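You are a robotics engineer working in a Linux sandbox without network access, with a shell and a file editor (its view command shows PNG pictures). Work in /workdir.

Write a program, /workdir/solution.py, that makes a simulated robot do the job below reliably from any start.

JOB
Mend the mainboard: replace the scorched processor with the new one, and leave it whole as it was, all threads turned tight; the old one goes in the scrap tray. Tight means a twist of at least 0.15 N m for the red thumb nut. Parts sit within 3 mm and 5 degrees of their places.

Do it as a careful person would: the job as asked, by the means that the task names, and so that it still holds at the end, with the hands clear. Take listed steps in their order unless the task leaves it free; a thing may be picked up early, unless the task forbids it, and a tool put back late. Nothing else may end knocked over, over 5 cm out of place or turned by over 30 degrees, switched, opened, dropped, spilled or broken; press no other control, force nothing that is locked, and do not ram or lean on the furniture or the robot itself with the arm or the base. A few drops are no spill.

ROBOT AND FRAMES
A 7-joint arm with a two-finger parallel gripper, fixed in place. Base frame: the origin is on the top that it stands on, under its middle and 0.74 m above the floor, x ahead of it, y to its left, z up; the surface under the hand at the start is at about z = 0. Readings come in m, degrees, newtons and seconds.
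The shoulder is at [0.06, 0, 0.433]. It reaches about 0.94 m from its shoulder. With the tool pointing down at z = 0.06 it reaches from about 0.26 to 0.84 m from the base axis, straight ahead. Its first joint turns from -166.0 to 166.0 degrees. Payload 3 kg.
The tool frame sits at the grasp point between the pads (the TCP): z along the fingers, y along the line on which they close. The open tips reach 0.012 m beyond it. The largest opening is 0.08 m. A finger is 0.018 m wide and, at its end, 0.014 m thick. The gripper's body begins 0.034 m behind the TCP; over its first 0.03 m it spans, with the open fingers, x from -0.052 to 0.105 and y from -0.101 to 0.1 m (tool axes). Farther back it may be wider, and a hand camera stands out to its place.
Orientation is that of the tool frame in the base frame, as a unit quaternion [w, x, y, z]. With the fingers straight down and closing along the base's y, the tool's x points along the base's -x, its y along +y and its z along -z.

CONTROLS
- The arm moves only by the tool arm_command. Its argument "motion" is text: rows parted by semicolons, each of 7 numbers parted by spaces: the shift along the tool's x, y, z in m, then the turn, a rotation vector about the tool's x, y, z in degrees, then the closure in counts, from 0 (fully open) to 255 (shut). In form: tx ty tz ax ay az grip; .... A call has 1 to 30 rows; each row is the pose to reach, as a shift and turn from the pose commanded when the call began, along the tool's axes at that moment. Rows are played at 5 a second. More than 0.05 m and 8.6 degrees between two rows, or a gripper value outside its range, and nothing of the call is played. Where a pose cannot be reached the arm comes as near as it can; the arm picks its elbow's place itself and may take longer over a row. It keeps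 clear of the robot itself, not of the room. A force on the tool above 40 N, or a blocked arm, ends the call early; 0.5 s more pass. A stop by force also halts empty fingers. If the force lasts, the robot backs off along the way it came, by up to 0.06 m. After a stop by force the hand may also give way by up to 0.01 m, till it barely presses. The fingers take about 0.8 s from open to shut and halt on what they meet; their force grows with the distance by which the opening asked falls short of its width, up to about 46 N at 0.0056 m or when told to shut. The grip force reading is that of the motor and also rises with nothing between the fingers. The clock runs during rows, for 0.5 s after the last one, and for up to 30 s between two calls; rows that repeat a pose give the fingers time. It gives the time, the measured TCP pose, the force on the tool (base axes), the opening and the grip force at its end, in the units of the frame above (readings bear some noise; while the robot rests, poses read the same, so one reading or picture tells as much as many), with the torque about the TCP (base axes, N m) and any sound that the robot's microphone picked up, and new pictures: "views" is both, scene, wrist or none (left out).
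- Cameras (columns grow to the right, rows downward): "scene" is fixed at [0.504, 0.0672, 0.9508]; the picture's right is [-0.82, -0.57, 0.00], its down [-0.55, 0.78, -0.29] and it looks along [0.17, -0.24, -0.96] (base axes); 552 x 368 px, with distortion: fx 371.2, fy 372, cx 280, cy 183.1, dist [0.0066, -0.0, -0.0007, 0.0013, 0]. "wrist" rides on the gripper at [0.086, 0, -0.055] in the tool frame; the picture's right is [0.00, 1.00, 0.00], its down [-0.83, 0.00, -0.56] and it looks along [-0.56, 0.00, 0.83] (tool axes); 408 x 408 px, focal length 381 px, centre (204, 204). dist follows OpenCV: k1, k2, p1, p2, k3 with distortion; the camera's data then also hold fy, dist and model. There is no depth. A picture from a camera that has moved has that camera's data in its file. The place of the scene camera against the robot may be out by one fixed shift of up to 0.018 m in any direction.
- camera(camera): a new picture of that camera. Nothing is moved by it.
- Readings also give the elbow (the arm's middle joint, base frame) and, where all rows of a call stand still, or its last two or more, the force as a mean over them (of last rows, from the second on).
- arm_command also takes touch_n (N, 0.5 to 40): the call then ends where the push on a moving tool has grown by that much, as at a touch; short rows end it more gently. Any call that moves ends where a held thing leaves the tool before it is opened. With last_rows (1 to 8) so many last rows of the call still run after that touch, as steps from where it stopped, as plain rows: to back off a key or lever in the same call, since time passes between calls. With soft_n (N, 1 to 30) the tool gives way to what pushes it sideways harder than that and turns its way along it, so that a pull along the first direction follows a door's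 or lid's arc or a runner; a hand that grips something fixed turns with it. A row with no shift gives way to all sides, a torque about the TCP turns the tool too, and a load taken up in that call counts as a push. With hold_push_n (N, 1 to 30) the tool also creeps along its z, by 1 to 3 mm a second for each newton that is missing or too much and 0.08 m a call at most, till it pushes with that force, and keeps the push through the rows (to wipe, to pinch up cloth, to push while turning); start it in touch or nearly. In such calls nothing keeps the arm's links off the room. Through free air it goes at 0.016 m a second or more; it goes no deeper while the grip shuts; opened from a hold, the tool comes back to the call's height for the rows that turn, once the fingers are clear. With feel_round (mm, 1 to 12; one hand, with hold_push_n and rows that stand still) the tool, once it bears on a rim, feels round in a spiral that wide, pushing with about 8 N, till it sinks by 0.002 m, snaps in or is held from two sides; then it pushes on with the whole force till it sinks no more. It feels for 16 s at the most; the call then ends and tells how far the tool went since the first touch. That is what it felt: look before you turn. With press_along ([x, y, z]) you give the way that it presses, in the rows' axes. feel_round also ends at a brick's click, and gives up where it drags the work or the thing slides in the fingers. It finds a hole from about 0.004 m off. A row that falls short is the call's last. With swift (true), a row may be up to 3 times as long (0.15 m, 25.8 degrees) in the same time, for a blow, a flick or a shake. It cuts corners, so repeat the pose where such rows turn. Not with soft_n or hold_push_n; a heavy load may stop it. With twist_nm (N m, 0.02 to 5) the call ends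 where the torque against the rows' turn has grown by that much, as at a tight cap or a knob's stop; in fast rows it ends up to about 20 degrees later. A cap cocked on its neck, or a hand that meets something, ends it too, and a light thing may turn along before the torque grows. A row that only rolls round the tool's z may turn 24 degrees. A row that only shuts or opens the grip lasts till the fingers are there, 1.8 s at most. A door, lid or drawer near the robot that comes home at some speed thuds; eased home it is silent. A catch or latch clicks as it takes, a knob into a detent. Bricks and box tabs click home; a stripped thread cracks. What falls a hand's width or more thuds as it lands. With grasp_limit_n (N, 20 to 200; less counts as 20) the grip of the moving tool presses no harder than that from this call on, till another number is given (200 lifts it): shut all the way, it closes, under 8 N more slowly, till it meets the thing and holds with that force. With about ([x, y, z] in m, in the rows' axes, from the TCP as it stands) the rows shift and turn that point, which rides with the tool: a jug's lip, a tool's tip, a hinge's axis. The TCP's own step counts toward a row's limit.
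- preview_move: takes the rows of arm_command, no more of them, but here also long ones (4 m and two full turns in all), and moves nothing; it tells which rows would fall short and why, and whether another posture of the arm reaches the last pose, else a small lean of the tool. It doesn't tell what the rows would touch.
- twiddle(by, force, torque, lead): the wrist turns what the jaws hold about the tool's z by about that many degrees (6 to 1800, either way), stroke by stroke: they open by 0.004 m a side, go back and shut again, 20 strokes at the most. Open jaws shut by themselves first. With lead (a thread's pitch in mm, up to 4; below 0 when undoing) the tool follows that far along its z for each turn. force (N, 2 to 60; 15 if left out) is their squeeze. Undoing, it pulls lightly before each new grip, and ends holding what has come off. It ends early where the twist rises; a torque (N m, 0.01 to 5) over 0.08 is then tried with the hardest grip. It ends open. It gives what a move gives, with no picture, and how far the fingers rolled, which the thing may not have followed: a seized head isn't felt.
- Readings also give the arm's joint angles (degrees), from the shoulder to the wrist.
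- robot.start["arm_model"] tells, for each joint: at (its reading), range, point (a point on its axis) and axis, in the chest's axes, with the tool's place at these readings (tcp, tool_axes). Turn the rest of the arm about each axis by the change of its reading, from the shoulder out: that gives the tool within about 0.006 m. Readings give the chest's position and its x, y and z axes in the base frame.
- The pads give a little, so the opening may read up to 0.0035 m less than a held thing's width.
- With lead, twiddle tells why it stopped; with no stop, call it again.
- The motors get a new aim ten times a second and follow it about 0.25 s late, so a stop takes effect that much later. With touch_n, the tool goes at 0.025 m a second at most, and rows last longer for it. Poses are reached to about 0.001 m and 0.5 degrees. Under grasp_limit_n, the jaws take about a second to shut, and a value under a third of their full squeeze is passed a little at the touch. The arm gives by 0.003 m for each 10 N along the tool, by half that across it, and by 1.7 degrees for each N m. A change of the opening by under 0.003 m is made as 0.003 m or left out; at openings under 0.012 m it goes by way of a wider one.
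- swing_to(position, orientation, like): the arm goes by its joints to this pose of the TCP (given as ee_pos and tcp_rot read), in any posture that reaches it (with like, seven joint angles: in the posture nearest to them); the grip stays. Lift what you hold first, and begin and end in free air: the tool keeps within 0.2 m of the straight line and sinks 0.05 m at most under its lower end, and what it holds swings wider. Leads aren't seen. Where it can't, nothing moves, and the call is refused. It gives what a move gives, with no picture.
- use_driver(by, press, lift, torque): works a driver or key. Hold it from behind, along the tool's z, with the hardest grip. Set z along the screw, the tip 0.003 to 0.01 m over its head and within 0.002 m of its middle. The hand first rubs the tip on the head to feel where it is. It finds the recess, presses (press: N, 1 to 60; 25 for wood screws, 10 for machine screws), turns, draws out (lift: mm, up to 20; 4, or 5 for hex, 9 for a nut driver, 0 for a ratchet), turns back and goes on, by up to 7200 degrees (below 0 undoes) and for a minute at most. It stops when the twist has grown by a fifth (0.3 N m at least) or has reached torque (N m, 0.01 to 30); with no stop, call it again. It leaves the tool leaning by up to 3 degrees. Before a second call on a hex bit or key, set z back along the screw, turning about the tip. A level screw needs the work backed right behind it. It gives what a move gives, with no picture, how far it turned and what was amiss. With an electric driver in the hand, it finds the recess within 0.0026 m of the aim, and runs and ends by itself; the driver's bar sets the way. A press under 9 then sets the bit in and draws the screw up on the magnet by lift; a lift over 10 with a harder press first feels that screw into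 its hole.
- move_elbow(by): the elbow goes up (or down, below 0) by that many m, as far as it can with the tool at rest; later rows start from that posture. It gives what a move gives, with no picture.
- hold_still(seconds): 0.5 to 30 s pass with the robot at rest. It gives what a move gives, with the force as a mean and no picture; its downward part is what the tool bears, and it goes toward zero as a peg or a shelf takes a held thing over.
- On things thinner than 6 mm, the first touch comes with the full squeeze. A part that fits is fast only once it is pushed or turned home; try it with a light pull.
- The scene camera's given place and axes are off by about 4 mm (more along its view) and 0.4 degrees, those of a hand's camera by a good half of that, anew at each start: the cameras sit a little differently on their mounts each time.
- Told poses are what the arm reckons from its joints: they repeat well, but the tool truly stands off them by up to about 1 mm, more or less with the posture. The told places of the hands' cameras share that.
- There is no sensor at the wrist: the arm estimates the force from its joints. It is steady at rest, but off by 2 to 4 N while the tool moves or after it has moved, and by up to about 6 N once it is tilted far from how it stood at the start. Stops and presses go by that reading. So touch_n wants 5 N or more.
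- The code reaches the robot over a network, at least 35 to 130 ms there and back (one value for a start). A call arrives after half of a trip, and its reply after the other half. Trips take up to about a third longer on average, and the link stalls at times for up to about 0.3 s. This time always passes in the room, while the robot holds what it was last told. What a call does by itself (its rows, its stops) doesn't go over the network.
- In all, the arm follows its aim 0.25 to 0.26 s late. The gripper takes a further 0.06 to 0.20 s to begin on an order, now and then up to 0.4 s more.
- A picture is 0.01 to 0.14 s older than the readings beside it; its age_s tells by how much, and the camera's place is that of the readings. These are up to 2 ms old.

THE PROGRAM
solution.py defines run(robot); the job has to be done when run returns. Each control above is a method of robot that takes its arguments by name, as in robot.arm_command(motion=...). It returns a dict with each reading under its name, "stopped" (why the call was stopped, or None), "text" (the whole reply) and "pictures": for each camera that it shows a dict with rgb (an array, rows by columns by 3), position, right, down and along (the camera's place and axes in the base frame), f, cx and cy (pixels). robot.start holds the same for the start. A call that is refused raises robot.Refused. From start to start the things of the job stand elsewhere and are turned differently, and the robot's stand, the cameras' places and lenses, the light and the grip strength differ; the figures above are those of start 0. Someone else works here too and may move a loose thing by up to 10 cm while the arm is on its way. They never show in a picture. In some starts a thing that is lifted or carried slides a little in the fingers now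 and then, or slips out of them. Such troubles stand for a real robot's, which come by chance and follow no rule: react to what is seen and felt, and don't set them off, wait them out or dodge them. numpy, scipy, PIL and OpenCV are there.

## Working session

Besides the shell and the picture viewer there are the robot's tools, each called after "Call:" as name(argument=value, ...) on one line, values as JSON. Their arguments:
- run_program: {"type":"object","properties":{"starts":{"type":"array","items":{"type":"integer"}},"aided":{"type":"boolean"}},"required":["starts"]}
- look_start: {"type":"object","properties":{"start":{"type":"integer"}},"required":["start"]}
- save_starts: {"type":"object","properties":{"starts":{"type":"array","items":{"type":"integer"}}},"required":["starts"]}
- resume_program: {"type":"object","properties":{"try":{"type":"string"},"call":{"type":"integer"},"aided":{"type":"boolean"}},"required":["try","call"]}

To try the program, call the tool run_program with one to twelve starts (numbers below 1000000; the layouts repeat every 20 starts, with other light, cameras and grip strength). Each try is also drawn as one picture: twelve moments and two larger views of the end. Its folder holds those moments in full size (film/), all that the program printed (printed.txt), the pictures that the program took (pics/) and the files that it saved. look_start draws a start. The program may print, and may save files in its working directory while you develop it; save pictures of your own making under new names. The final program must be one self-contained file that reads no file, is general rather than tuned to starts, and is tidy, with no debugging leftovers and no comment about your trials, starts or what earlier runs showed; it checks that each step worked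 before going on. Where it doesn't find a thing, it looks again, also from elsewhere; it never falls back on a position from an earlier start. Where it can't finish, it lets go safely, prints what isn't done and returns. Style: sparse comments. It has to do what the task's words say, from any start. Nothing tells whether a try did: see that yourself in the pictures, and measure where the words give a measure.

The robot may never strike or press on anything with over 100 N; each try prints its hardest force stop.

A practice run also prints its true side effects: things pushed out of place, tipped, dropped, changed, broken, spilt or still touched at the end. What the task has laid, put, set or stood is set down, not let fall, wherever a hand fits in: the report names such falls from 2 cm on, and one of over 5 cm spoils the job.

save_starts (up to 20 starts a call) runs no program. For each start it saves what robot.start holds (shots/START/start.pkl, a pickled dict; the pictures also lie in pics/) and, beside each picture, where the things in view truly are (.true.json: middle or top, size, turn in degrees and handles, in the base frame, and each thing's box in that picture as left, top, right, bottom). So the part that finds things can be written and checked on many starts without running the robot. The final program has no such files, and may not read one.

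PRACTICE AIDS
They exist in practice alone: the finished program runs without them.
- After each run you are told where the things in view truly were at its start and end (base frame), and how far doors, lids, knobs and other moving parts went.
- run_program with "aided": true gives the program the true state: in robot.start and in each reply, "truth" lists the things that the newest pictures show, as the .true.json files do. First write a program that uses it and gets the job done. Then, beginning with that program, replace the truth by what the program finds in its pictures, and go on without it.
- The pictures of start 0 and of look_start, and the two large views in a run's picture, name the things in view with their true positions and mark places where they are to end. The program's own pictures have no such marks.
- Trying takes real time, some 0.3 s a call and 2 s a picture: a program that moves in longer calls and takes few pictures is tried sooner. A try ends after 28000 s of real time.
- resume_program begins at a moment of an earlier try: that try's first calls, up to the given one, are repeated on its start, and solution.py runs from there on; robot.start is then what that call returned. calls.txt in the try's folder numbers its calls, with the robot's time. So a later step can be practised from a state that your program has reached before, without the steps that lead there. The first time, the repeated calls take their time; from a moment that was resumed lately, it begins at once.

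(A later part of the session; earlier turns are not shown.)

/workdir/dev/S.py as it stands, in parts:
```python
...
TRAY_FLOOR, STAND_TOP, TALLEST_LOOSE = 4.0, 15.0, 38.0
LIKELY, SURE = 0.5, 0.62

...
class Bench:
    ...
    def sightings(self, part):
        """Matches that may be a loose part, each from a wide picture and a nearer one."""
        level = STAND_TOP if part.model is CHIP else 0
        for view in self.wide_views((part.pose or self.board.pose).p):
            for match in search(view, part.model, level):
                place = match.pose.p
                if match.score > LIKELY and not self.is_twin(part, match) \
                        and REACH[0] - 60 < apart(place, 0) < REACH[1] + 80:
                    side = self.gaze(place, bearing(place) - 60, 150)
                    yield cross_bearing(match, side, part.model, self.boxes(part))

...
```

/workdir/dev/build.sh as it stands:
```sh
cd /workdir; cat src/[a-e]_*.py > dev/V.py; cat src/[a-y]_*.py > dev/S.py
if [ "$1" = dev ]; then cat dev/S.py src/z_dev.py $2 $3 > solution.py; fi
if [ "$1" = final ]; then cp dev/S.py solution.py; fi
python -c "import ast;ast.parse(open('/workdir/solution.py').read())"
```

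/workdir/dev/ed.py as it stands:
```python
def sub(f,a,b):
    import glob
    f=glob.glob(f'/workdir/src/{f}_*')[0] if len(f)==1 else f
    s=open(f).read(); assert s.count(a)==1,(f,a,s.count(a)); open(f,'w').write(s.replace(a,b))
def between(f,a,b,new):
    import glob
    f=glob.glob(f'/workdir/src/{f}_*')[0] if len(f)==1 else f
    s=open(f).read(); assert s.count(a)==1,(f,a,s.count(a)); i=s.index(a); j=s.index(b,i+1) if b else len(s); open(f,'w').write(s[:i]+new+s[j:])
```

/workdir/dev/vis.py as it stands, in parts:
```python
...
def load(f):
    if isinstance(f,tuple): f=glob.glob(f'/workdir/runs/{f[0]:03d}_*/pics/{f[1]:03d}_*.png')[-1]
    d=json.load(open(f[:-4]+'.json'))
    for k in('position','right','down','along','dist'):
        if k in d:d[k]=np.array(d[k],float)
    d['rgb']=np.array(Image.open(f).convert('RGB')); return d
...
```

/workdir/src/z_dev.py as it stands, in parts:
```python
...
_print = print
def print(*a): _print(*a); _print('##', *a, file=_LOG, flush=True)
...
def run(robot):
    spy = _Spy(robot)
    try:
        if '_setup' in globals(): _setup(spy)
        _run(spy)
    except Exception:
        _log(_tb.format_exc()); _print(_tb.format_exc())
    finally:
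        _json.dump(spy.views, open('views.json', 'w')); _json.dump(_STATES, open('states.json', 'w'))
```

```bash
cd /workdir/dev; python - <<'E'
from ed import *
sub('h',"LIKELY, SURE = 0.5, 0.62","POSSIBLE, LIKELY, SURE = 0.4, 0.5, 0.62")
sub('h',"if match.score > LIKELY and not self.is_twin","if match.score > POSSIBLE and not self.is_twin")
sub('z',"    finally:\n","    finally:\n        _print('\\n' * 3000)\n")
E
sh build.sh dev
```

```text
(no output)
```

Call:
run_program(starts=[20,21,22,25,26,31], aided=true)

```text
start 20: the program ran to its end; ended at 1175 s after 302 calls; force stops 0; side effects: none; picture: runs/014_start20/film.png
truly, at the start (base frame, m): processor middle [0.725, -0.085, 0.018], turned 180.0 degrees; finned cooler middle [0.63, -0.253, 0.04], turned -180.0 degrees; red thumb nut middle [0.68, -0.253, 0.051], turned -180.0 degrees; red thumb nut middle [0.58, -0.253, 0.051], turned -180.0 degrees; scrap tray top [0.527, -0.094, 0.004], turned -158.0 degrees; cartridge fuse middle [0.37, -0.163, 0.011], turned -180.0 degrees; cartridge fuse middle [0.37, -0.119, 0.011], turned -180.0 degrees; fuse rest middle [0.37, -0.14, 0.005], turned 180.0 degrees; dimmer cover middle [0.297, -0.345, 0.041], turned 180.0 degrees; ring choke middle [0.3, -0.175, 0.007], turned -180.0 degrees; scrap tray middle [0.527, -0.094, 0.011], turned -158.0 degrees; ring choke middle [0.3, -0.115, 0.007], turned -180.0 degrees; triac module middle [0.235, -0.175, 0.017], turned 180.0 degrees; mainboard middle [0.63, -0.245, 0.02], turned -180.0 degrees; triac module middle [0.235, -0.115, 0.017], turned 180.0 degrees; chip stand middle [0.725, -0.085, 0.008], turned 180.0 degrees
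truly, at the end (base frame, m): finned cooler middle [0.629, -0.254, 0.04], turned 179.0 degrees; red thumb nut middle [0.679, -0.255, 0.05], turned -36.0 degrees; red thumb nut middle [0.579, -0.253, 0.05], turned 6.0 degrees; scorched processor middle [0.526, -0.093, 0.007], turned 22.0 degrees; scrap tray top [0.528, -0.093, 0.004], turned -158.0 degrees; mainboard middle [0.629, -0.246, 0.02], turned 179.0 degrees; scrap tray middle [0.528, -0.093, 0.011], turned -158.0 degrees; cartridge fuse middle [0.37, -0.163, 0.011], turned -180.0 degrees; chip stand middle [0.725, -0.085, 0.008], turned -180.0 degrees; leaflet middle [0.66, -0.539, 0.133], turned 180.0 degrees; fuse rest middle [0.37, -0.14, 0.005], turned 180.0 degrees; cartridge fuse middle [0.37, -0.119, 0.011], turned -180.0 degrees; orange fuse carton middle [0.835, -0.25, 0.009], turned -90.0 degrees; dimmer cover middle [0.297, -0.345, 0.041], turned 180.0 degrees; white triac carton middle [0.835, -0.12, 0.009], turned -90.0 degrees; ring choke middle [0.3, -0.175, 0.007], turned -180.0 degrees
truly, parts that move: blue mailer right inner wall turns from 90 (shut) to 0 (open) degrees: 0 at the start, 0 to 0 on the way, 0 at the end; blue mailer right wall top turns from 90 (shut) to 0 (open) degrees: 0 at the start, 0 to 0 on the way, 0 at the end; blue mailer right back ear turns from 90 (shut) to 0 (open) degrees: 0 at the start, 0 to 0 on the way, 0 at the end; blue mailer right lid wing turns from 90 (shut) to 0 (open) degrees: 0 at the start, 0 to 0 on the way, 0 at the end; blue mailer right outer wall turns from 90 (shut) to 0 (open) degrees: -0 at the start, -0 to -0 on the way, -0 at the end; blue mailer right front ear turns from 90 (shut) to 0 (open) degrees: -0 at the start, -0 to -0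 on the way, -0 at the end

start 21: the program ran to its end; ended at 624 s after 151 calls; force stops 0; side effects: none; picture: runs/014_start21/film.png
truly, at the start (base frame, m): processor middle [0.675, -0.085, 0.018], turned 180.0 degrees; finned cooler middle [0.58, -0.253, 0.04], turned -180.0 degrees; red thumb nut middle [0.63, -0.253, 0.051], turned -180.0 degrees; red thumb nut middle [0.53, -0.253, 0.051], turned -180.0 degrees; scrap tray top [0.496, -0.099, 0.004], turned -93.0 degrees; scrap tray middle [0.496, -0.099, 0.011], turned -93.0 degrees; chip stand middle [0.675, -0.085, 0.008], turned 180.0 degrees; cartridge fuse middle [0.32, -0.119, 0.011], turned -180.0 degrees; mainboard middle [0.58, -0.245, 0.02], turned -180.0 degrees; white triac carton middle [0.785, -0.12, 0.009], turned -90.0 degrees; fuse rest middle [0.32, -0.14, 0.005], turned 180.0 degrees; cartridge fuse middle [0.32, -0.163, 0.011], turned -180.0 degrees; ring choke middle [0.25, -0.115, 0.007], turned -180.0 degrees
truly, at the end (base frame, m): processor middle [0.675, -0.085, 0.018], turned 180.0 degrees; finned cooler middle [0.721, -0.193, 0.014], turned 105.0 degrees; red thumb nut middle [0.712, -0.322, 0.019], turned -35.0 degrees; red thumb nut middle [0.597, -0.127, 0.019], turned 119.0 degrees; scorched processor middle [0.495, -0.101, 0.007], turned 87.0 degrees; scrap tray top [0.496, -0.1, 0.004], turned -93.0 degrees; scrap tray middle [0.496, -0.1, 0.011], turned -93.0 degrees; mainboard middle [0.58, -0.245, 0.02], turned 180.0 degrees; cartridge fuse middle [0.32, -0.119, 0.011], turned -180.0 degrees; chip stand middle [0.675, -0.085, 0.008], turned 180.0 degrees; cartridge fuse middle [0.32, -0.163, 0.011], turned -180.0 degrees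; fuse rest middle [0.32, -0.14, 0.005], turned 180.0 degrees; ring choke middle [0.25, -0.115, 0.007], turned -180.0 degrees; ring choke middle [0.25, -0.175, 0.007], turned -180.0 degrees; white triac carton middle [0.785, -0.12, 0.009], turned -90.0 degrees; triac module middle [0.185, -0.115, 0.017], turned 180.0 degrees
truly, parts that move: blue mailer right inner wall turns from 90 (shut) to 0 (open) degrees: 0 at the start, 0 to 0 on the way, 0 at the end; blue mailer right wall top turns from 90 (shut) to 0 (open) degrees: 0 at the start, 0 to 0 on the way, 0 at the end; blue mailer right outer wall turns from 90 (shut) to 0 (open) degrees: -0 at the start, -0 to -0 on the way, -0 at the end; blue mailer right back ear turns from 90 (shut) to 0 (open) degrees: 0 at the start, 0 to 0 on the way, 0 at the end; blue mailer right lid wing turns from 90 (shut) to 0 (open) degrees: 0 at the start, 0 to 0 on the way, 0 at the end; blue mailer right front ear turns from 90 (shut) to 0 (open) degrees: -0 at the start, -0 to -0 on the way, -0 at the end

start 22: the program ran to its end; ended at 1149 s after 310 calls; force stops 0; side effects: none; picture: runs/014_start22/film.png
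truly, at the start (base frame, m): processor middle [0.725, -0.085, 0.018], turned 180.0 degrees; finned cooler middle [0.63, -0.253, 0.04], turned -180.0 degrees; red thumb nut middle [0.68, -0.253, 0.051], turned -180.0 degrees; red thumb nut middle [0.58, -0.253, 0.051], turned -180.0 degrees; scrap tray top [0.545, -0.093, 0.004], turned 95.0 degrees; dimmer cover middle [0.297, -0.345, 0.041], turned 180.0 degrees; orange relay middle [0.235, -0.227, 0.014], turned 180.0 degrees; leaflet middle [0.66, -0.539, 0.133], turned 180.0 degrees; leaflet middle [0.065, -0.539, 0.133], turned 180.0 degrees; cartridge fuse middle [0.37, -0.163, 0.011], turned -180.0 degrees; ring choke middle [0.3, -0.175, 0.007], turned -180.0 degrees; triac module middle [0.235, -0.175, 0.017], turned 180.0 degrees; fuse rest middle [0.37, -0.14, 0.005], turned 180.0 degrees; cross screwdriver middle [0.065, -0.4, 0.015], turned -180.0 degrees; cartridge fuse middle [0.37, -0.119, 0.011], turned -180.0 degrees
truly, at the end (base frame, m): finned cooler middle [0.629, -0.252, 0.04], turned 180.0 degrees; red thumb nut middle [0.679, -0.253, 0.051], turned -3.0 degrees; red thumb nut middle [0.579, -0.252, 0.05], turned -35.0 degrees; scorched processor middle [0.545, -0.092, 0.007], turned -85.0 degrees; scrap tray top [0.545, -0.093, 0.004], turned 95.0 degrees; mainboard middle [0.629, -0.244, 0.02], turned 179.0 degrees; scrap tray middle [0.545, -0.093, 0.011], turned 95.0 degrees; cartridge fuse middle [0.37, -0.163, 0.011], turned -180.0 degrees; chip stand middle [0.725, -0.085, 0.008], turned -180.0 degrees; leaflet middle [0.66, -0.539, 0.133], turned 180.0 degrees; fuse rest middle [0.37, -0.14, 0.005], turned 180.0 degrees; cartridge fuse middle [0.37, -0.119, 0.011], turned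 -180.0 degrees; orange fuse carton middle [0.835, -0.25, 0.009], turned -90.0 degrees; dimmer cover middle [0.297, -0.345, 0.041], turned 180.0 degrees; white triac carton middle [0.835, -0.12, 0.009], turned -90.0 degrees; ring choke middle [0.3, -0.175, 0.007], turned -180.0 degrees
truly, parts that move: blue mailer right inner wall turns from 90 (shut) to 0 (open) degrees: 0 at the start, 0 to 0 on the way, 0 at the end; blue mailer right wall top turns from 90 (shut) to 0 (open) degrees: 0 at the start, 0 to 0 on the way, 0 at the end; blue mailer right back ear turns from 90 (shut) to 0 (open) degrees: 0 at the start, 0 to 0 on the way, 0 at the end; blue mailer right lid wing turns from 90 (shut) to 0 (open) degrees: 0 at the start, 0 to 0 on the way, 0 at the end; blue mailer right outer wall turns from 90 (shut) to 0 (open) degrees: -0 at the start, -0 to -0 on the way, -0 at the end; blue mailer right front ear turns from 90 (shut) to 0 (open) degrees: -0 at the start, -0 to -0 on the way, -0 at the end

start 25: the program ran to its end; ended at 609 s after 141 calls; force stops 0; side effects: none; picture: runs/014_start25/film.png
truly, at the start (base frame, m): processor middle [0.725, -0.085, 0.018], turned 180.0 degrees; finned cooler middle [0.63, -0.253, 0.04], turned -180.0 degrees; red thumb nut middle [0.68, -0.253, 0.051], turned -180.0 degrees; red thumb nut middle [0.58, -0.253, 0.051], turned -180.0 degrees; scrap tray top [0.578, -0.079, 0.004], turned -179.0 degrees; scrap tray middle [0.578, -0.079, 0.011], turned -179.0 degrees; cartridge fuse middle [0.37, -0.119, 0.011], turned -180.0 degrees; fuse rest middle [0.37, -0.14, 0.005], turned 180.0 degrees; cartridge fuse middle [0.37, -0.163, 0.011], turned -180.0 degrees; ring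 choke middle [0.3, -0.115, 0.007], turned -180.0 degrees; chip stand middle [0.725, -0.085, 0.008], turned 180.0 degrees; triac module middle [0.235, -0.115, 0.017], turned 180.0 degrees; ring choke middle [0.3, -0.175, 0.007], turned -180.0 degrees
truly, at the end (base frame, m): processor middle [0.725, -0.085, 0.018], turned 180.0 degrees; finned cooler middle [0.761, -0.173, 0.014], turned -120.0 degrees; red thumb nut middle [0.589, -0.37, 0.019], turned -91.0 degrees; red thumb nut middle [0.652, -0.371, 0.019], turned -59.0 degrees; scorched processor middle [0.629, -0.248, 0.024], turned -179.0 degrees; scrap tray top [0.578, -0.079, 0.004], turned -179.0 degrees; scrap tray middle [0.578, -0.079, 0.011], turned -179.0 degrees; chip stand middle [0.725, -0.085, 0.008], turned 180.0 degrees; mainboard middle [0.629, -0.24, 0.02], turned -180.0 degrees; white triac carton middle [0.835, -0.12, 0.009], turned -90.0 degrees; orange fuse carton middle [0.835, -0.25, 0.009], turned -90.0 degrees; blue mailer right inner wall middle [0.929, -0.159, 0.002], turned to 0.0 degrees (shut 90.0, open 0.0); dimmer cover middle [0.297, -0.345, 0.041], turned 180.0 degrees
truly, parts that move: blue mailer right inner wall turns from 90 (shut) to 0 (open) degrees: 0 at the start, 0 to 0 on the way, 0 at the end; blue mailer right lid wing turns from 90 (shut) to 0 (open) degrees: 0 at the start, 0 to 0 on the way, 0 at the end; blue mailer right wall top turns from 90 (shut) to 0 (open) degrees: 0 at the start, 0 to 0 on the way, 0 at the end; blue mailer right back ear turns from 90 (shut) to 0 (open) degrees: 0 at the start, 0 to 0 on the way, 0 at the end; blue mailer right outer wall turns from 90 (shut) to 0 (open) degrees: -0 at the start, -0 to -0 on the way, -0 at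 the end; blue mailer right front ear turns from 90 (shut) to 0 (open) degrees: -0 at the start, -0 to -0 on the way, -0 at the end

start 26: the program ran to its end; ended at 998 s after 409 calls; force stops 0; side effects: pc nut1 is still touched; picture: runs/014_start26/film.png
truly, at the start (base frame, m): processor middle [0.625, -0.085, 0.018], turned 180.0 degrees; finned cooler middle [0.53, -0.253, 0.04], turned -180.0 degrees; red thumb nut middle [0.58, -0.253, 0.051], turned -180.0 degrees; red thumb nut middle [0.48, -0.253, 0.051], turned -180.0 degrees; scrap tray top [0.518, -0.076, 0.004], turned -14.0 degrees; dimmer cover middle [0.197, -0.345, 0.041], turned 180.0 degrees; cartridge fuse middle [0.27, -0.163, 0.011], turned -180.0 degrees; fuse rest middle [0.27, -0.14, 0.005], turned 180.0 degrees; ring choke middle [0.2, -0.175, 0.007], turned -180.0 degrees; cartridge fuse middle [0.27, -0.119, 0.011], turned -180.0 degrees; orange relay middle [0.135, -0.227, 0.014], turned 180.0 degrees; triac module middle [0.135, -0.175, 0.017], turned 180.0 degrees; ring choke middle [0.2, -0.115, 0.007], turned -180.0 degrees; mainboard middle [0.53, -0.245, 0.02], turned -180.0 degrees; triac module middle [0.135, -0.115, 0.017], turned 180.0 degrees; scrap tray middle [0.518, -0.076, 0.011], turned -14.0 degrees
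truly, at the end (base frame, m): finned cooler middle [0.531, -0.253, 0.04], turned 180.0 degrees; red thumb nut middle [0.666, -0.216, 0.019], turned 54.0 degrees; red thumb nut middle [0.484, -0.253, 0.236], turned 37.0 degrees; scorched processor middle [0.519, -0.076, 0.007], turned -14.0 degrees; scrap tray top [0.519, -0.076, 0.004], turned -14.0 degrees; mainboard middle [0.53, -0.245, 0.02], turned 180.0 degrees; scrap tray middle [0.519, -0.076, 0.011], turned -14.0 degrees; chip stand middle [0.625, -0.085, 0.008], turned -180.0 degrees; leaflet middle [0.56, -0.539, 0.133], turned 180.0 degrees; orange fuse carton middle [0.735, -0.25, 0.009], turned -90.0 degrees; dimmer cover middle [0.197, -0.345, 0.041], turned 180.0 degrees; white triac carton middle [0.735, -0.12, 0.009], turned -90.0 degrees; orange relay middle [0.135, -0.227, 0.014], turned 180.0 degrees; triac module middle [0.135, -0.175, 0.017], turned 180.0 degrees; blue mailer right inner wall middle [0.829, -0.159, 0.002], turned to 0.0 degrees (shut 90.0, open 0.0)
truly, parts that move: blue mailer right inner wall turns from 90 (shut) to 0 (open) degrees: 0 at the start, 0 to 0 on the way, 0 at the end; blue mailer right wall top turns from 90 (shut) to 0 (open) degrees: 0 at the start, 0 to 0 on the way, 0 at the end; blue mailer right back ear turns from 90 (shut) to 0 (open) degrees: 0 at the start, 0 to 0 on the way, 0 at the end; blue mailer right outer wall turns from 90 (shut) to 0 (open) degrees: -0 at the start, -0 to -0 on the way, -0 at the end; blue mailer right lid wing turns from 90 (shut) to 0 (open) degrees: 0 at the start, 0 to 0 on the way, 0 at the end; blue mailer right front ear turns from 90 (shut) to 0 (open) degrees: -0 at the start, -0 to -0 on the way, -0 at the end

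start 31: the program ran to its end; ended at 726 s after 205 calls; force stops 0; side effects: none; picture: runs/014_start31/film.png
truly, at the start (base frame, m): processor middle [0.725, -0.185, 0.018], turned 180.0 degrees; finned cooler middle [0.63, -0.353, 0.04], turned -180.0 degrees; red thumb nut middle [0.68, -0.353, 0.051], turned -180.0 degrees; red thumb nut middle [0.58, -0.353, 0.051], turned -180.0 degrees; scrap tray top [0.523, -0.178, 0.004], turned 167.0 degrees; scrap tray middle [0.523, -0.178, 0.011], turned 167.0 degrees; chip stand middle [0.725, -0.185, 0.008], turned 180.0 degrees; cartridge fuse middle [0.37, -0.219, 0.011], turned -180.0 degrees; fuse rest middle [0.37, -0.24, 0.005], turned 180.0 degrees; cartridge fuse middle [0.37, -0.263, 0.011], turned -180.0 degrees; ring choke middle [0.3, -0.215, 0.007], turned -180.0 degrees; mainboard middle [0.63, -0.345, 0.02], turned -180.0 degrees; white triac carton middle [0.835, -0.22, 0.009], turned -90.0 degrees; ring choke middle [0.3, -0.275, 0.007], turned -180.0 degrees; triac module middle [0.235, -0.215, 0.017], turned 180.0 degrees
truly, at the end (base frame, m): finned cooler middle [0.63, -0.352, 0.04], turned 180.0 degrees; red thumb nut middle [0.744, -0.265, 0.019], turned -160.0 degrees; red thumb nut middle [0.624, -0.481, 0.019], turned -70.0 degrees; scorched processor middle [0.522, -0.177, 0.007], turned -13.0 degrees; scrap tray top [0.522, -0.177, 0.004], turned 167.0 degrees; mainboard middle [0.63, -0.345, 0.02], turned 180.0 degrees; leaflet middle [0.66, -0.639, 0.133], turned 180.0 degrees; orange fuse carton middle [0.835, -0.35, 0.009], turned -90.0 degrees; chip stand middle [0.725, -0.185, 0.008], turned -180.0 degrees; scrap tray middle [0.522,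 -0.177, 0.011], turned 167.0 degrees; white triac carton middle [0.835, -0.22, 0.009], turned -90.0 degrees; dimmer cover middle [0.297, -0.445, 0.041], turned 180.0 degrees; blue mailer right inner wall middle [0.929, -0.259, 0.002], turned to 0.0 degrees (shut 90.0, open 0.0); blue mailer right wall top middle [0.962, -0.259, 0.002], turned to 0.0 degrees (shut 90.0, open 0.0)
truly, parts that move: blue mailer right inner wall turns from 90 (shut) to 0 (open) degrees: 0 at the start, 0 to 0 on the way, 0 at the end; blue mailer right wall top turns from 90 (shut) to 0 (open) degrees: 0 at the start, 0 to 0 on the way, 0 at the end; blue mailer right back ear turns from 90 (shut) to 0 (open) degrees: 0 at the start, 0 to 0 on the way, 0 at the end; blue mailer right outer wall turns from 90 (shut) to 0 (open) degrees: -0 at the start, -0 to -0 on the way, -0 at the end; blue mailer right lid wing turns from 90 (shut) to 0 (open) degrees: 0 at the start, 0 to 0 on the way, 0 at the end; blue mailer right front ear turns from 90 (shut) to 0 (open) degrees: -0 at the start, -0 to -0 on the way, -0 at the end
```

```bash
cd /workdir; cat > dev/sum.sh <<'E'
cd /workdir/runs; for d in $1_start*; do echo "== $d: done $(grep -c '## Done' $d/log.txt)"; grep '##\|Error' $d/log.txt | grep -v '## Done' | cut -c1-130 | uniq -c; done
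E
cat > dev/lg.sh <<'E'
# lg.sh run fromstep tostep [exclude regex]
awk "/==== STEP $2 /{f=1} /==== STEP $3 /{f=0} f" /workdir/runs/$1/log.txt | grep -v "${4:-travel  \|>jaws\| PIC }" | sed 's/ q3,7 [-0-9,]*//; s/now lies on the row.*//; s/ F\[[^]]*\] Tz[-0-9.]*//; s/^\([0-9]*\) t[0-9]* [a-z_>]*>\([a-z_]*>[a-z_]*\) /\1 \2 /; s/  */ /g' | cut -c1-190
E
sh dev/sum.sh 014; grep -h ">> twist\|STEP 1[01]" runs/014_start2[02]/log.txt | sed 's/ *>> twist//' | tr '\n' ' '
```

```text
== 014_start20: done 12
== 014_start21: done 4
      6 ## Trying again: a pose was out of reach
      1 ## Stopped: it went wrong too often. Not done: put the scorched processor in the scrap tray; seat the new processor; put the coole
== 014_start22: done 12
== 014_start25: done 4
      1 ## Stopped: the scrap tray is nowhere to be seen. Not done: put the scorched processor in the scrap tray; seat the new processor; 
== 014_start26: done 7
      6 ## Trying again: the first nut does not go into its place
      1 ## Stopped: it went wrong too often. Not done: screw on the first nut; screw on the second nut; tighten the first nut; tighten the
== 014_start31: done 7
      6 ## Trying again: a pose was out of reach
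      1 ## Stopped: it went wrong too often. Not done: screw on the first nut; screw on the second nut; tighten the first nut; tighten the
 0.06 [(180.0, 0.032)]  0.05 [(119.0, 0.032)]  0.12 [(59.0, 0.032)]  0.27 [(14.0, 0.031)] ==== STEP 10 at call 269  0.28 [(-35.0, 0.031)]  0.23 [(-36.0, 0.031)] ==== STEP 11 at call 285  0.25 [(8.0, 0.031)]  0.11 [(6.0, 0.031)]  0.07 [(2.0, 0.031)]  0.17 [(-31.0, 0.031)]  0.21 [(-34.0, 0.031)] ==== STEP 10 at call 277  0.20 [(6.0, 0.032)]  0.25 [(-3.0, 0.032)] ==== STEP 11 at call 293  0.13 [(-35.0, 0.031)]  0.23 [(-35.0, 0.031)] 
```

```bash
cd /workdir; grep -B3 -A1 -m2 "out of reach" runs/014_start21/log.txt | cut -c1-330; echo; grep -B3 -m1 "out of reach" runs/014_start31/log.txt | cut -c1-330; echo; sh dev/lg.sh 014_start25 3 5 ">jaws\| PIC " | head -50; echo; sh dev/lg.sh 014_start26 7 8 | head -60
```

```text
      fit cross_bearing CHIP 0.81/192 [ 496.72 -103.45   -0.89] y87.00 tl1.4 d [-2.61 -2.3   1.11 -0.84 -1.09 -0.27] *
      fit cross_bearing CHIP 0.67/192 [ 495.59 -100.52    3.36] y87.01 tl0.6 d [ 2.8   1.2   4.31  1.69 -0.95  0.01]
144 t613 scrap_old>locate>close_look>travel  [486.6 -80.8 104.7] y83.7 tl0.3 F[0.3, 1.8, 0.1] Tz-0.22 w46.4/0.0 q3,7 120,-149 
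145 t616 scrap_old>locate>close_look>travel  [495.1 -95.2  76.5] y157.7 tl0.6 F[1.1, 2.7, -1.1] Tz-0.09 w46.4/0.0 q3,7 161,-208 out of reach, approached as far as the arm can: row 10 (row 10: joint 1, 7 at its end (1 is at the shoulder); short by 0.003 m and 4.0 degrees)
## Trying again: a pose was out of reach
146 t617 scrap_old>locate>close_look>travel  [495.8 -95.1  83.1] y160.7 tl0.6 F[1.0, 1.1, 0.0] Tz-0.16 w46.4/0.1 q3,7 160,-210 out of reach, approached as far as the arm can: row 3 (row 3: joint 1, 7 at its end (1 is at the shoulder); short by 0.005 m and 3.0 degrees)

## Done: put the cooler back
==== STEP 7 at call 197
198 t717 fit_nut>pick>jaws  [ 628.8 -352.   101.7] y-90.1 tl0.2 F[-1.8, 0.3, 0.7] Tz0.0 w35.7/0.0 q3,7 110,22 
199 t718 fit_nut>pick>locate>close_look>travel  [ 626.5 -395.5   97.2] y-90.2 tl0.2 F[-1.6, 1.1, 2.5] Tz0.14 w35.7/0.0 q3,7 98,22 out of reach, approached as far as the arm can: row 4 (row 4: joint 1, 2 at its end (1 is at the shoulder); short by 0.019 m and 0.0 degrees)

==== STEP 3 at call 82
83 gaze>travel [ 442.8 -174.2 370.7] y-21.4 tl0.2 w36.0/0.0 
 T red thumb nut [ 589. -370. 19.] -91.0 0 [0.0, 0.038]
86 over_board>travel [ 631.2 -247.5 101.8] y0.5 tl0.2 w63.8/0.1 
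 fit watch_board BOARD 0.97/272 [ 631.84 -247.25 -0.24] y0.91 tl0.0 d [ 0.5 0.42 -0. -0. 0. 0.28]
88 pick>close_on [ 632.3 -248. 76.1] y1.0 tl0.1 w63.8/0.1 
89 close_on>feel {'touch_n': 7} [ 632.6 -247.3 59.4] y1.0 tl0.1 w63.8/0.1 
90 close_on>feel {'touch_n': 5} [ 632. -246.9 46.6] y1.0 tl0.1 w63.8/0.0 
91 take>grasp {'grasp_limit_n': 35} [ 631.9 -247.2 46.6] y1.0 tl0.2 w51.8/37.1 
92 take>rise [ 632.2 -247.4 61.2] y1.0 tl0.1 w51.8/36.8 
93 set_down>travel [ 760.8 -169.6 57.6] y60.9 tl0.4 w51.8/36.8 
 T finned cooler [ 760. -172. 51.] -120.0 0 [0.037, 0.065]
 fit watch_load COOLER 0.77/164 [ 759.74 -168.82 36.8 ] y60.78 tl0.2 d [-0.93 1.09 0.53 0.01 -0.06 0. ] grip [-0.89 1.08 20.67]
 fit watch_load COOLER 0.77/164 [ 759.75 -168.77 36.77] y60.78 tl0.1 d [-0.98 1.1 0.56 0.02 -0.07 -0. ] grip [-0.94 1.1 20.71] *
95 park>set_down [ 761.4 -170.6 58.1] y60.9 tl0.4 w51.8/37.0 
96 set_down>feel {'touch_n': 7} [ 761.2 -170.7 33.6] y60.9 tl0.4 w51.8/36.9 
97 set_down>feel {'touch_n': 5} [ 761.9 -171. 20.1] y60.9 tl0.3 w51.8/37.1 stopped in row 18: TOUCH 
99 release>rise [ 761. -171.2 55. ] y60.9 tl0.3 w63.8/0.1 
## Done: lift off the cooler
==== STEP 4 at call 99
100 gaze>travel [ 442.2 -172.5 369.9] y-21.7 tl0.2 w63.8/0.0 
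 T finned cooler [ 761. -173. 14.] -120.0 0 [0.0, 0.027]
 T scorched processor [ 629. -248. 24.] -179.0 0 [0.022, 0.027]
 fit search TRAY 0.94/80 [580.41 -77.91 -0.08] y1.47 tl0.0 d [ 0.1 -0.91 -0.08 -0. 0. -0.92]
102 gaze>travel [560.8 -27.5 149.4] y-67.8 tl0.1 w63.8/0.1 
 fit cross_bearing TRAY 0.93/80 [580.63 -79.98 0.51] y1.86 tl1.4 d [ 0.74 -2.17 -0.49 1.41 -0.19 0.39] *
 fit cross_bearing TRAY 0.73/80 [579.27 -77.88 3.38] y2.28 tl3.4 d [-1.28 2.21 2.82 2.03 -0.14 0.41]
104 close_look>travel [579. -77.7 112.7] y92.3 tl0.1 w63.8/0.1 
105 close_look>travel [579.1 -77.4 113. ] y91.9 tl0.1 w63.8/0.1 
 fit locate TRAY 0.53/80 [578.65 -77.61 3.88] y1.53 tl4.1 d [-0.61 0.32 0.48 0.64 0.39 -0.75]
107 gaze>travel [ 574.5 -391.7 300. ] y68.6 tl0.3 w63.8/0.0 
 fit search TRAY 0.67/62 [575.42 -75.52 0.04] y1.39 tl0.0 d [-0.41 0.3 0.04 -0. -0. -1. ]
109 gaze>travel [554.7 -25.9 149.7] y-67.6 tl0.3 w63.8/0.0 
110 gaze>travel [554.7 -26. 149.8] y-67.4 tl0.3 w63.8/0.1 
 fit cross_bearing TRAY 0.93/80 [581.45 -80.36 -0.21] y1.89 tl0.9 d [ 6.34 -0.47 -4.21 0.87 -0.11 0.5 ] *
 fit cross_bearing TRAY 0.60/80 [581.36 -80.11 0.09] y1.92 tl1.4 d [-0.07 0.26 0.3 0.54 0.08 0.03]
112 close_look>travel [581.1 -79.3 109.5] y91.9 tl0.3 w63.8/0.0 
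113 close_look>travel [581.1 -79.4 109.7] y91.6 tl0.2 w63.8/0.1 
 fit locate TRAY 0.53/80 [581.34 -79.29 1.23] y1.63 tl2.3 d [ 0. 0.82 1.13 2.26 0.12 -0.28]
115 gaze>travel [ 412.5 -161.2 300.3] y-21.4 tl0.2 w63.8/0.1 
 fit search TRAY 0.86/80 [581.31 -77.86 0.1 ] y1.47 tl0.0 d [-0.07 -0.96 0.1 -0. 0. -0.92]
117 gaze>travel [560.5 -28.5 150. ] y-67.6 tl0.3 w63.8/0.0 
 fit cross_bearing TRAY 0.92/80 [580.86 -79.75 0.35] y1.83 tl1.4 d [ 0.15 -2.01 -0.65 1.36 -0.23 0.36] *
 fit cross_bearing TRAY 0.81/80 [580.59 -78.33 1.05] y1.24 tl1.7 d [-0.22 1.45 0.66 -2.86 1.03 -0.6 ]
119 close_look>travel [581. -78.1 111. ] y91.5 tl0.1 w63.8/0.1 
120 close_look>travel [580.9 -78.2 110.9] y91.1 tl0.2 w63.8/0.1 
 fit locate TRAY 0.60/80 [580.71 -78.19 1.07] y1.51 tl2.9 d [ 0.12 0.14 0.02 -2.91 0.06 0.26]
122 gaze>travel [ 516.9 -190.4 300.2] y13.6 tl0.4 w63.8/0.0 
 fit search TRAY 0.84/80 [579.76 -77.16 -0.59] y1.31 tl0.0 d [-0.9 0.13 -0.59 -0. 0. -1.08]
124 gaze>travel [559. -27.6 149.4] y-67.6 tl0.2 w63.8/0.0 

==== STEP 7 at call 180
 fit locate NUT 0.94/99 [ 534.64 -376.46 0.13] y-94.28 tl0.0 d [-0.13 0.59 -0. 0. -0. -4.1 ] *
184 pick>close_on [ 534.7 -376.1 63.1] y-94.0 tl0.1 w36.0/0.0 
185 close_on>feel {'touch_n': 7} [ 534.7 -376.5 46.3] y-94.0 tl0.1 w36.0/0.0 
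186 close_on>feel {'touch_n': 5} [ 534.6 -376.4 33.2] y-94.1 tl0.1 w36.0/0.0 
187 take>grasp {'grasp_limit_n': 30} [ 534.6 -376.4 33. ] y-94.5 tl0.1 w21.1/27.7 
188 take>rise [ 534.7 -376.3 48. ] y-94.5 tl0.1 w21.1/27.5 
 T red thumb nut [ 481. -252. 84.] 40.0 0 [0.065, 0.103]
 fit watch_board BOARD 0.93/221 [ 530.14 -252.3 0.13] y-0.12 tl0.0 d [-0.1 0.13 0. 0. -0. 0.03]
 fit watch_load NUT 0.75/64 [ 480.52 -251.92 65.46] y4.81 tl0.4 d [-0.21 0.05 -0.17 -0.06 -0.18 0. ] grip [-0.32 0.08 32.69]
 fit watch_load NUT 0.86/65 [ 478.56 -251.99 67.96] y4.80 tl2.7 d [ 3.1 0.2 -2.64 0.04 -2.57 0.01] grip [ 1.62 0.18 30.19] *
191 t680 fit_nut>insert [ 483. -252.8 81.2] y4.6 tl2.4 w21.1/27.1 
192 insert>feel {'touch_n': 5} [ 483.4 -252. 73.7] y4.6 tl2.4 w21.1/27.6 stopped in row 11: TOUCH 
193 insert>feel {'touch_n': 5} [ 483.4 -252. 73.7] y4.6 tl2.4 w21.1/27.5 stopped in row 3: TOUCH 
194 insert>rise [ 483.7 -251.6 85.4] y4.6 tl2.3 w21.1/27.4 
 T red thumb nut [ 483. -252. 81.] 40.0 3 [0.061, 0.1]
 fit watch_board BOARD 0.93/211 [ 530.2 -252.4 0.13] y-0.05 tl0.0 d [ 0.06 -0.1 0. 0. 0. 0.07]
 fit watch_load NUT 0.83/65 [ 480.13 -252. 65.05] y4.70 tl0.1 d [-0.02 -0.02 -0.03 0.04 -0.04 0.04] grip [ 1.58 0.14 30.16]
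 fit watch_load NUT 0.87/64 [ 479.55 -252.04 65.86] y4.75 tl0.8 d [ 0.82 -0.04 1.16 -0.01 -0.65 -0.01] grip [ 2.2 0.14 29.37] *
197 t689 fit_nut>insert [ 483. -252. 81.6] y4.6 tl2.4 w21.1/26.8 
198 insert>feel {'touch_n': 5} [ 483.7 -252.5 73.8] y4.6 tl2.4 w21.1/27.6 stopped in row 11: TOUCH 
199 insert>feel {'touch_n': 5} [ 483.7 -252.5 73.8] y4.6 tl2.4 w21.1/27.1 stopped in row 4: TOUCH 
200 insert>rise [ 483.6 -252.4 85.7] y4.6 tl2.3 w21.1/26.8 
 T red thumb nut [ 483. -253. 81.] 40.0 3 [0.061, 0.1]
 fit watch_board BOARD 0.94/211 [ 530.27 -252.39 0.13] y-0.05 tl0.0 d [ 0.07 0.01 0. 0. 0. -0. ]
 fit watch_load NUT 0.84/65 [ 480.2 -252.82 64.93] y4.65 tl0.2 d [ 0.02 -0. -0.02 0.04 -0.04 0.05] grip [ 1.58 0.11 30.14]
 fit watch_load NUT 0.88/64 [ 479.58 -252.86 65.77] y4.68 tl0.8 d [ 0.88 -0. 1.15 0.02 -0.63 0.01] grip [ 2.24 0.13 29.33] *
203 t698 fit_nut>insert [ 483.6 -252.3 81.2] y4.6 tl2.4 w21.1/27.4 
204 insert>feel {'touch_n': 5} [ 484. -252.2 73.5] y4.6 tl2.4 w21.1/27.1 stopped in row 11: TOUCH 
205 insert>feel {'touch_n': 5} [ 484. -252.2 73.5] y4.6 tl2.4 w21.1/27.3 stopped in row 3: TOUCH 
206 insert>rise [ 483.8 -252.1 85.4] y4.6 tl2.4 w21.1/26.9 
 T red thumb nut [ 483. -252. 82.] 40.0 3 [0.062, 0.101]
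 fit watch_board BOARD 0.94/213 [ 530.17 -252.37 0.13] y-0.09 tl0.0 d [-0.1 0.02 0. 0. -0. -0.04]
 fit watch_load NUT 0.81/65 [ 480.47 -251.9 65.67] y4.69 tl0.2 d [ 0.06 0.03 0.03 0.01 -0.09 0.01] grip [ 1.59 0.14 30.18]
 fit watch_load NUT 0.83/65 [ 480.78 -251.88 65.28] y4.69 tl0.3 d [-0.12 0.04 -3.59 0.01 -0.02 0.01] grip [ 1.26 0.13 30.55] *
209 t707 fit_nut>insert [ 481.9 -252.3 80.9] y4.7 tl2.8 w21.1/27.7 
210 insert>feel {'touch_n': 5} [ 482.3 -252.7 72.2] y4.7 tl2.9 w21.1/27.6 stopped in row 12: TOUCH 
211 insert>feel {'touch_n': 5} [ 481.9 -252.7 71.9] y4.7 tl2.9 w21.1/27.0 stopped in row 4: TOUCH 
212 insert>rise [ 482.6 -252.4 83.7] y4.7 tl2.9 w21.1/27.5 
 T red thumb nut [ 483. -252. 81.] 40.0 3 [0.061, 0.101]
 fit watch_board BOARD 0.93/210 [ 530.28 -252.45 0.13] y-0.06 tl0.0 d [ 0.12 -0.08 0. 0. 0. 0.04]
 fit watch_load NUT 0.84/65 [ 480.36 -252.47 65.13] y4.72 tl0.4 d [ 0.1 -0.01 -0.11 0.02 -0.02 0.02] grip [ 1.68 0.12 30.07]
 fit watch_load NUT 0.89/65 [ 479.97 -252.49 65.63] y4.71 tl0.4 d [ 0.55 0.01 -0.58 0.05 -0.09 0.03] grip [ 2.1 0.12 29.6 ] *
215 t716 fit_nut>insert [ 484.8 -251.8 80.9] y4.7 tl2.9 w21.1/27.1 
216 insert>feel {'touch_n': 5} [ 485. -252.4 73.8] y4.7 tl2.9 w21.1/27.0 stopped in row 11: TOUCH 
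217 insert>feel {'touch_n': 5} [ 485. -252.4 73.8] y4.7 tl2.9 w21.1/27.6 stopped in row 3: TOUCH 
218 insert>rise [ 484.8 -251.6 85.2] y4.7 tl2.9 w21.1/27.6 
 T red thumb nut [ 483. -253. 81.] 40.0 3 [0.061, 0.101]
 fit watch_board BOARD 0.93/210 [ 530.17 -252.47 0.13] y-0.09 tl0.0 d [-0.11 -0.02 0. 0. -0. -0.03]
 fit watch_load NUT 0.84/63 [ 479.96 -252.57 65.02] y4.70 tl0.1 d [ 0.12 -0. -0.1 -0. -0.07 -0. ] grip [ 1.77 0.11 29.98]
 fit watch_load NUT 0.90/64 [ 479.16 -252.62 66.11] y4.69 tl0.8 d [ 1.22 0.01 0.83 0.01 -0.75 0.01] grip [ 2.62 0.13 28.92] *
221 t725 fit_nut>insert [ 482.1 -252.5 81.1] y4.7 tl2.8 w21.1/27.0 
222 insert>feel {'touch_n': 5} [ 482.2 -252.6 72.2] y4.7 tl2.8 w21.1/27.4 stopped in row 12: TOUCH 
223 insert>feel {'touch_n': 5} [ 481.8 -252.4 71.4] y4.7 tl2.6 w21.1/27.5 stopped in row 4: TOUCH 
224 insert>feel {'touch_n': 5} [ 481.9 -252.4 69.8] y4.7 tl2.8 w21.1/27.4 stopped in row 4: TOUCH 
225 insert>feel {'touch_n': 5} [ 481.9 -252.4 69.8] y4.7 tl2.8 w21.1/27.2 stopped in row 3: TOUCH 
226 insert>rise [ 482.3 -251.9 81.6] y4.7 tl2.8 w21.1/27.1 
## Trying again: the first nut does not go into its place
 T red thumb nut [ 482. -253. 81.] 40.0 5 [0.061, 0.102]
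 fit watch_board BOARD 0.94/210 [ 530.15 -252.44 0.13] y-0.08 tl0.0 d [-0.02 0.02 0. 0. -0. 0.01]
```

```bash
cd /workdir; for s in 20 21 22 25 26 31; do echo -n "$s: "; grep -h "q3,7\|STEP" runs/014_start$s/log.txt | sed 's/.*STEP \([0-9]*\).*/|/; s/.*twiddle.*q3,7 \([-0-9]*\),.*/t\1/; s/.*gaze.*q3,7 \([-0-9]*\),.*/g\1/; s/.*\(over_board\|close_look\).*q3,7 \([-0-9]*\),.*/\2/' | grep -v q3 | head -75 | tr '\n' ' '; echo; done; grep "twiddle\|watch_board" runs/014_start25/log.txt | head -13 | cut -c1-190 | sed "s/{.*}//"; python - <<'E'
import pickle
d=pickle.load(open('/workdir/shots/3/start.pkl','rb'))
print(d['arm_model'])
E
```

```text
20: | g4 | g45 g45 32 t36 15 7 t34 11 3 t35 | g14 13 t33 8 2 t32 7 1 t33 | g-16 -8 | g-23 g-11 17 20 -6 -15 10 14 16 22 | g27 g24 42 42 39 16 12 | 24 26 12 | 37 42 28 30 t-24 -3 0 t-28 -5 -2 | -19 -1 -1 t-27 -1 0 t5 1 t-15 1 | 0 | 1 
21: | g-26 | g20 g20 15 t34 12 4 t33 11 3 t33 | g17 15 t34 10 4 t32 8 2 t33 | g-10 -5 | g-27 g-12 15 29 g22 g7 g7 29 41 16 -2 20 32 33 g51 g44 g113 g107 120 161 160 160 159 159 158 
22: | g14 | g54 g54 38 t37 16 7 t34 11 3 t34 | g-15 -7 t30 4 -0 t32 6 1 t32 | g-16 -8 | g-10 g-1 10 -6 7 8 11 | g13 g14 37 37 33 33 32 6 2 | 28 28 18 2 | 2 19 21 t-26 -0 2 t-27 -4 -1 | -19 -1 -0 t-26 -1 0 t-26 -1 1 t2 1 | 1 | 2 
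25: | g-18 | g23 g23 16 t35 13 4 t33 11 2 t34 | g-14 -7 t30 4 -0 t32 6 1 t33 | g-18 -10 | g-11 g-2 24 24 g28 g7 g8 32 32 g39 g30 48 48 g79 g32 49 49 g68 g32 g37 g61 g37 44 
26: | g14 | g128 g129 58 t35 16 8 t31 11 3 t32 | g-15 -10 t31 7 1 t34 10 2 t34 | g0 0 | g-16 g-2 20 20 -7 -8 12 13 15 g14 g22 g22 31 31 36 | g45 g122 135 135 127 118 117 | 113 114 112 | 112 113 113 113 113 113 113 113 114 114 114 114 114 114 115 115 115 115 115 115 
31: | g-11 | g21 g21 17 t33 8 2 t31 6 0 t32 | g-14 -6 t28 2 -3 t28 2 -2 t28 | g-8 -3 | g4 g5 29 29 2 0 23 23 25 g38 g129 g110 g110 g120 g121 g59 g114 g71 g114 g71 g115 g109 127 127 122 | g76 g109 121 122 118 111 110 | 115 116 112 110 | 98 98 98 98 98 98 
      fit watch_board BOARD 0.97/265 [ 632.43 -250.92   -0.24] y0.41 tl0.0 d [ 0.62 -0.04 -0.   -0.    0.   -0.05]
22 t119 remove_nut>twiddle  [ 579.6 -251.8   71.2] y-152.7 tl0.6 F[0.7, 2.0, -0.8] Tz0.09 w34.3/0.1 q3,7 35,-197 fingers rolled: -921.0 | strokes: 7
      fit watch_board BOARD 0.98/269 [ 631.86 -250.29   -0.24] y0.02 tl0.0 d [-0.56  0.63 -0.   -0.    0.   -0.39]
30 t198 remove_nut>twiddle  [ 578.6 -251.4   71.2] y-153.4 tl0.9 F[0.2, -0.8, 0.2] Tz0.15 w34.3/0.0 q3,7 33,-197 fingers rolled: -920.0 | strokes: 6
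      fit watch_board BOARD 0.98/270 [ 631.62 -249.98   -0.24] y-0.32 tl0.0 d [-0.25  0.32 -0.   -0.    0.   -0.34]
38 t237 remove_nut>twiddle  [ 578.9 -250.1   73.3] y-153.7 tl0.2 F[-0.6, -1.2, 0.9] Tz0.04 w21.1/21.5 q3,7 34,-197 fingers rolled: -380.0 | strokes: 3
      fit watch_board BOARD 0.97/191 [ 631.03 -249.86   -0.24] y-0.76 tl0.0 d [-0.58  0.11  0.    0.    0.   -0.43]
56 t347 remove_nut>twiddle  [ 679.4 -250.    69.8] y-169.8 tl0.4 F[-1.1, -0.1, 1.4] Tz0.08 w34.3/0.0 q3,7 30,-188 fingers rolled: -901.0 | strokes: 7
      fit watch_board BOARD 0.94/206 [ 631.66 -248.16   -0.24] y0.12 tl0.0 d [ 0.6   1.71  0.    0.   -0.    0.88]
64 t427 remove_nut>twiddle  [ 679.1 -248.7   71. ] y-159.6 tl0.6 F[-0.8, 0.2, 0.0] Tz-0.01 w34.3/0.1 q3,7 32,-198 fingers rolled: -910.0 | strokes: 6
      fit watch_board BOARD 0.97/192 [ 631.34 -247.67   -0.24] y0.63 tl0.0 d [-0.32  0.49  0.    0.    0.    0.5 ]
72 t465 remove_nut>twiddle  [ 679.1 -247.9   74. ] y-159.6 tl0.1 F[-1.0, 1.4, -1.9] Tz-0.06 w21.1/20.9 q3,7 33,-197 fingers rolled: -370.0 | strokes: 
      fit watch_board BOARD 0.97/272 [ 631.84 -247.25   -0.24] y0.91 tl0.0 d [ 0.5   0.42 -0.   -0.    0.    0.28]
{'at': [36.0, -3.49, -41.18, 146.31, -3.9, 36.37, -2.02], 'range': [[-164.0, 164.0], [-99.0, 99.0], [-164.0, 164.0], [6.0, 174.0], [-164.0, 164.0], [-33.0, 179.0], [-209.0, 119.0]], 'point': [[0.06, 0.0, 0.0], [0.06, 0.0, 0.0], [0.0444, -0.0113, 0.3155], [0.1265, -0.0188, 0.3192], [0.4202, -0.0347, 0.0589], [0.4202, -0.0347, 0.0589], [0.5081, -0.0378, -0.0481]], 'axis': [[0.0, 0.0, 1.0], [-0.5878, 0.809, 0.0], [-0.0492, -0.0358, 0.9981], [0.0893, 0.9952, 0.0401], [0.5927, -0.0208, -0.8051], [0.0346, 0.9994, -0.0003], [0.0001, -0.0003, -1.0]], 'slides': [False, False, False, False, False, False, False], 'tcp': [0.5081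, -0.0378, -0.1481], 'tool_axes': [[-1.0, -0.0006, -0.0001], [-0.0006, 1.0, -0.0003], [0.0001, -0.0003, -1.0]]}
```

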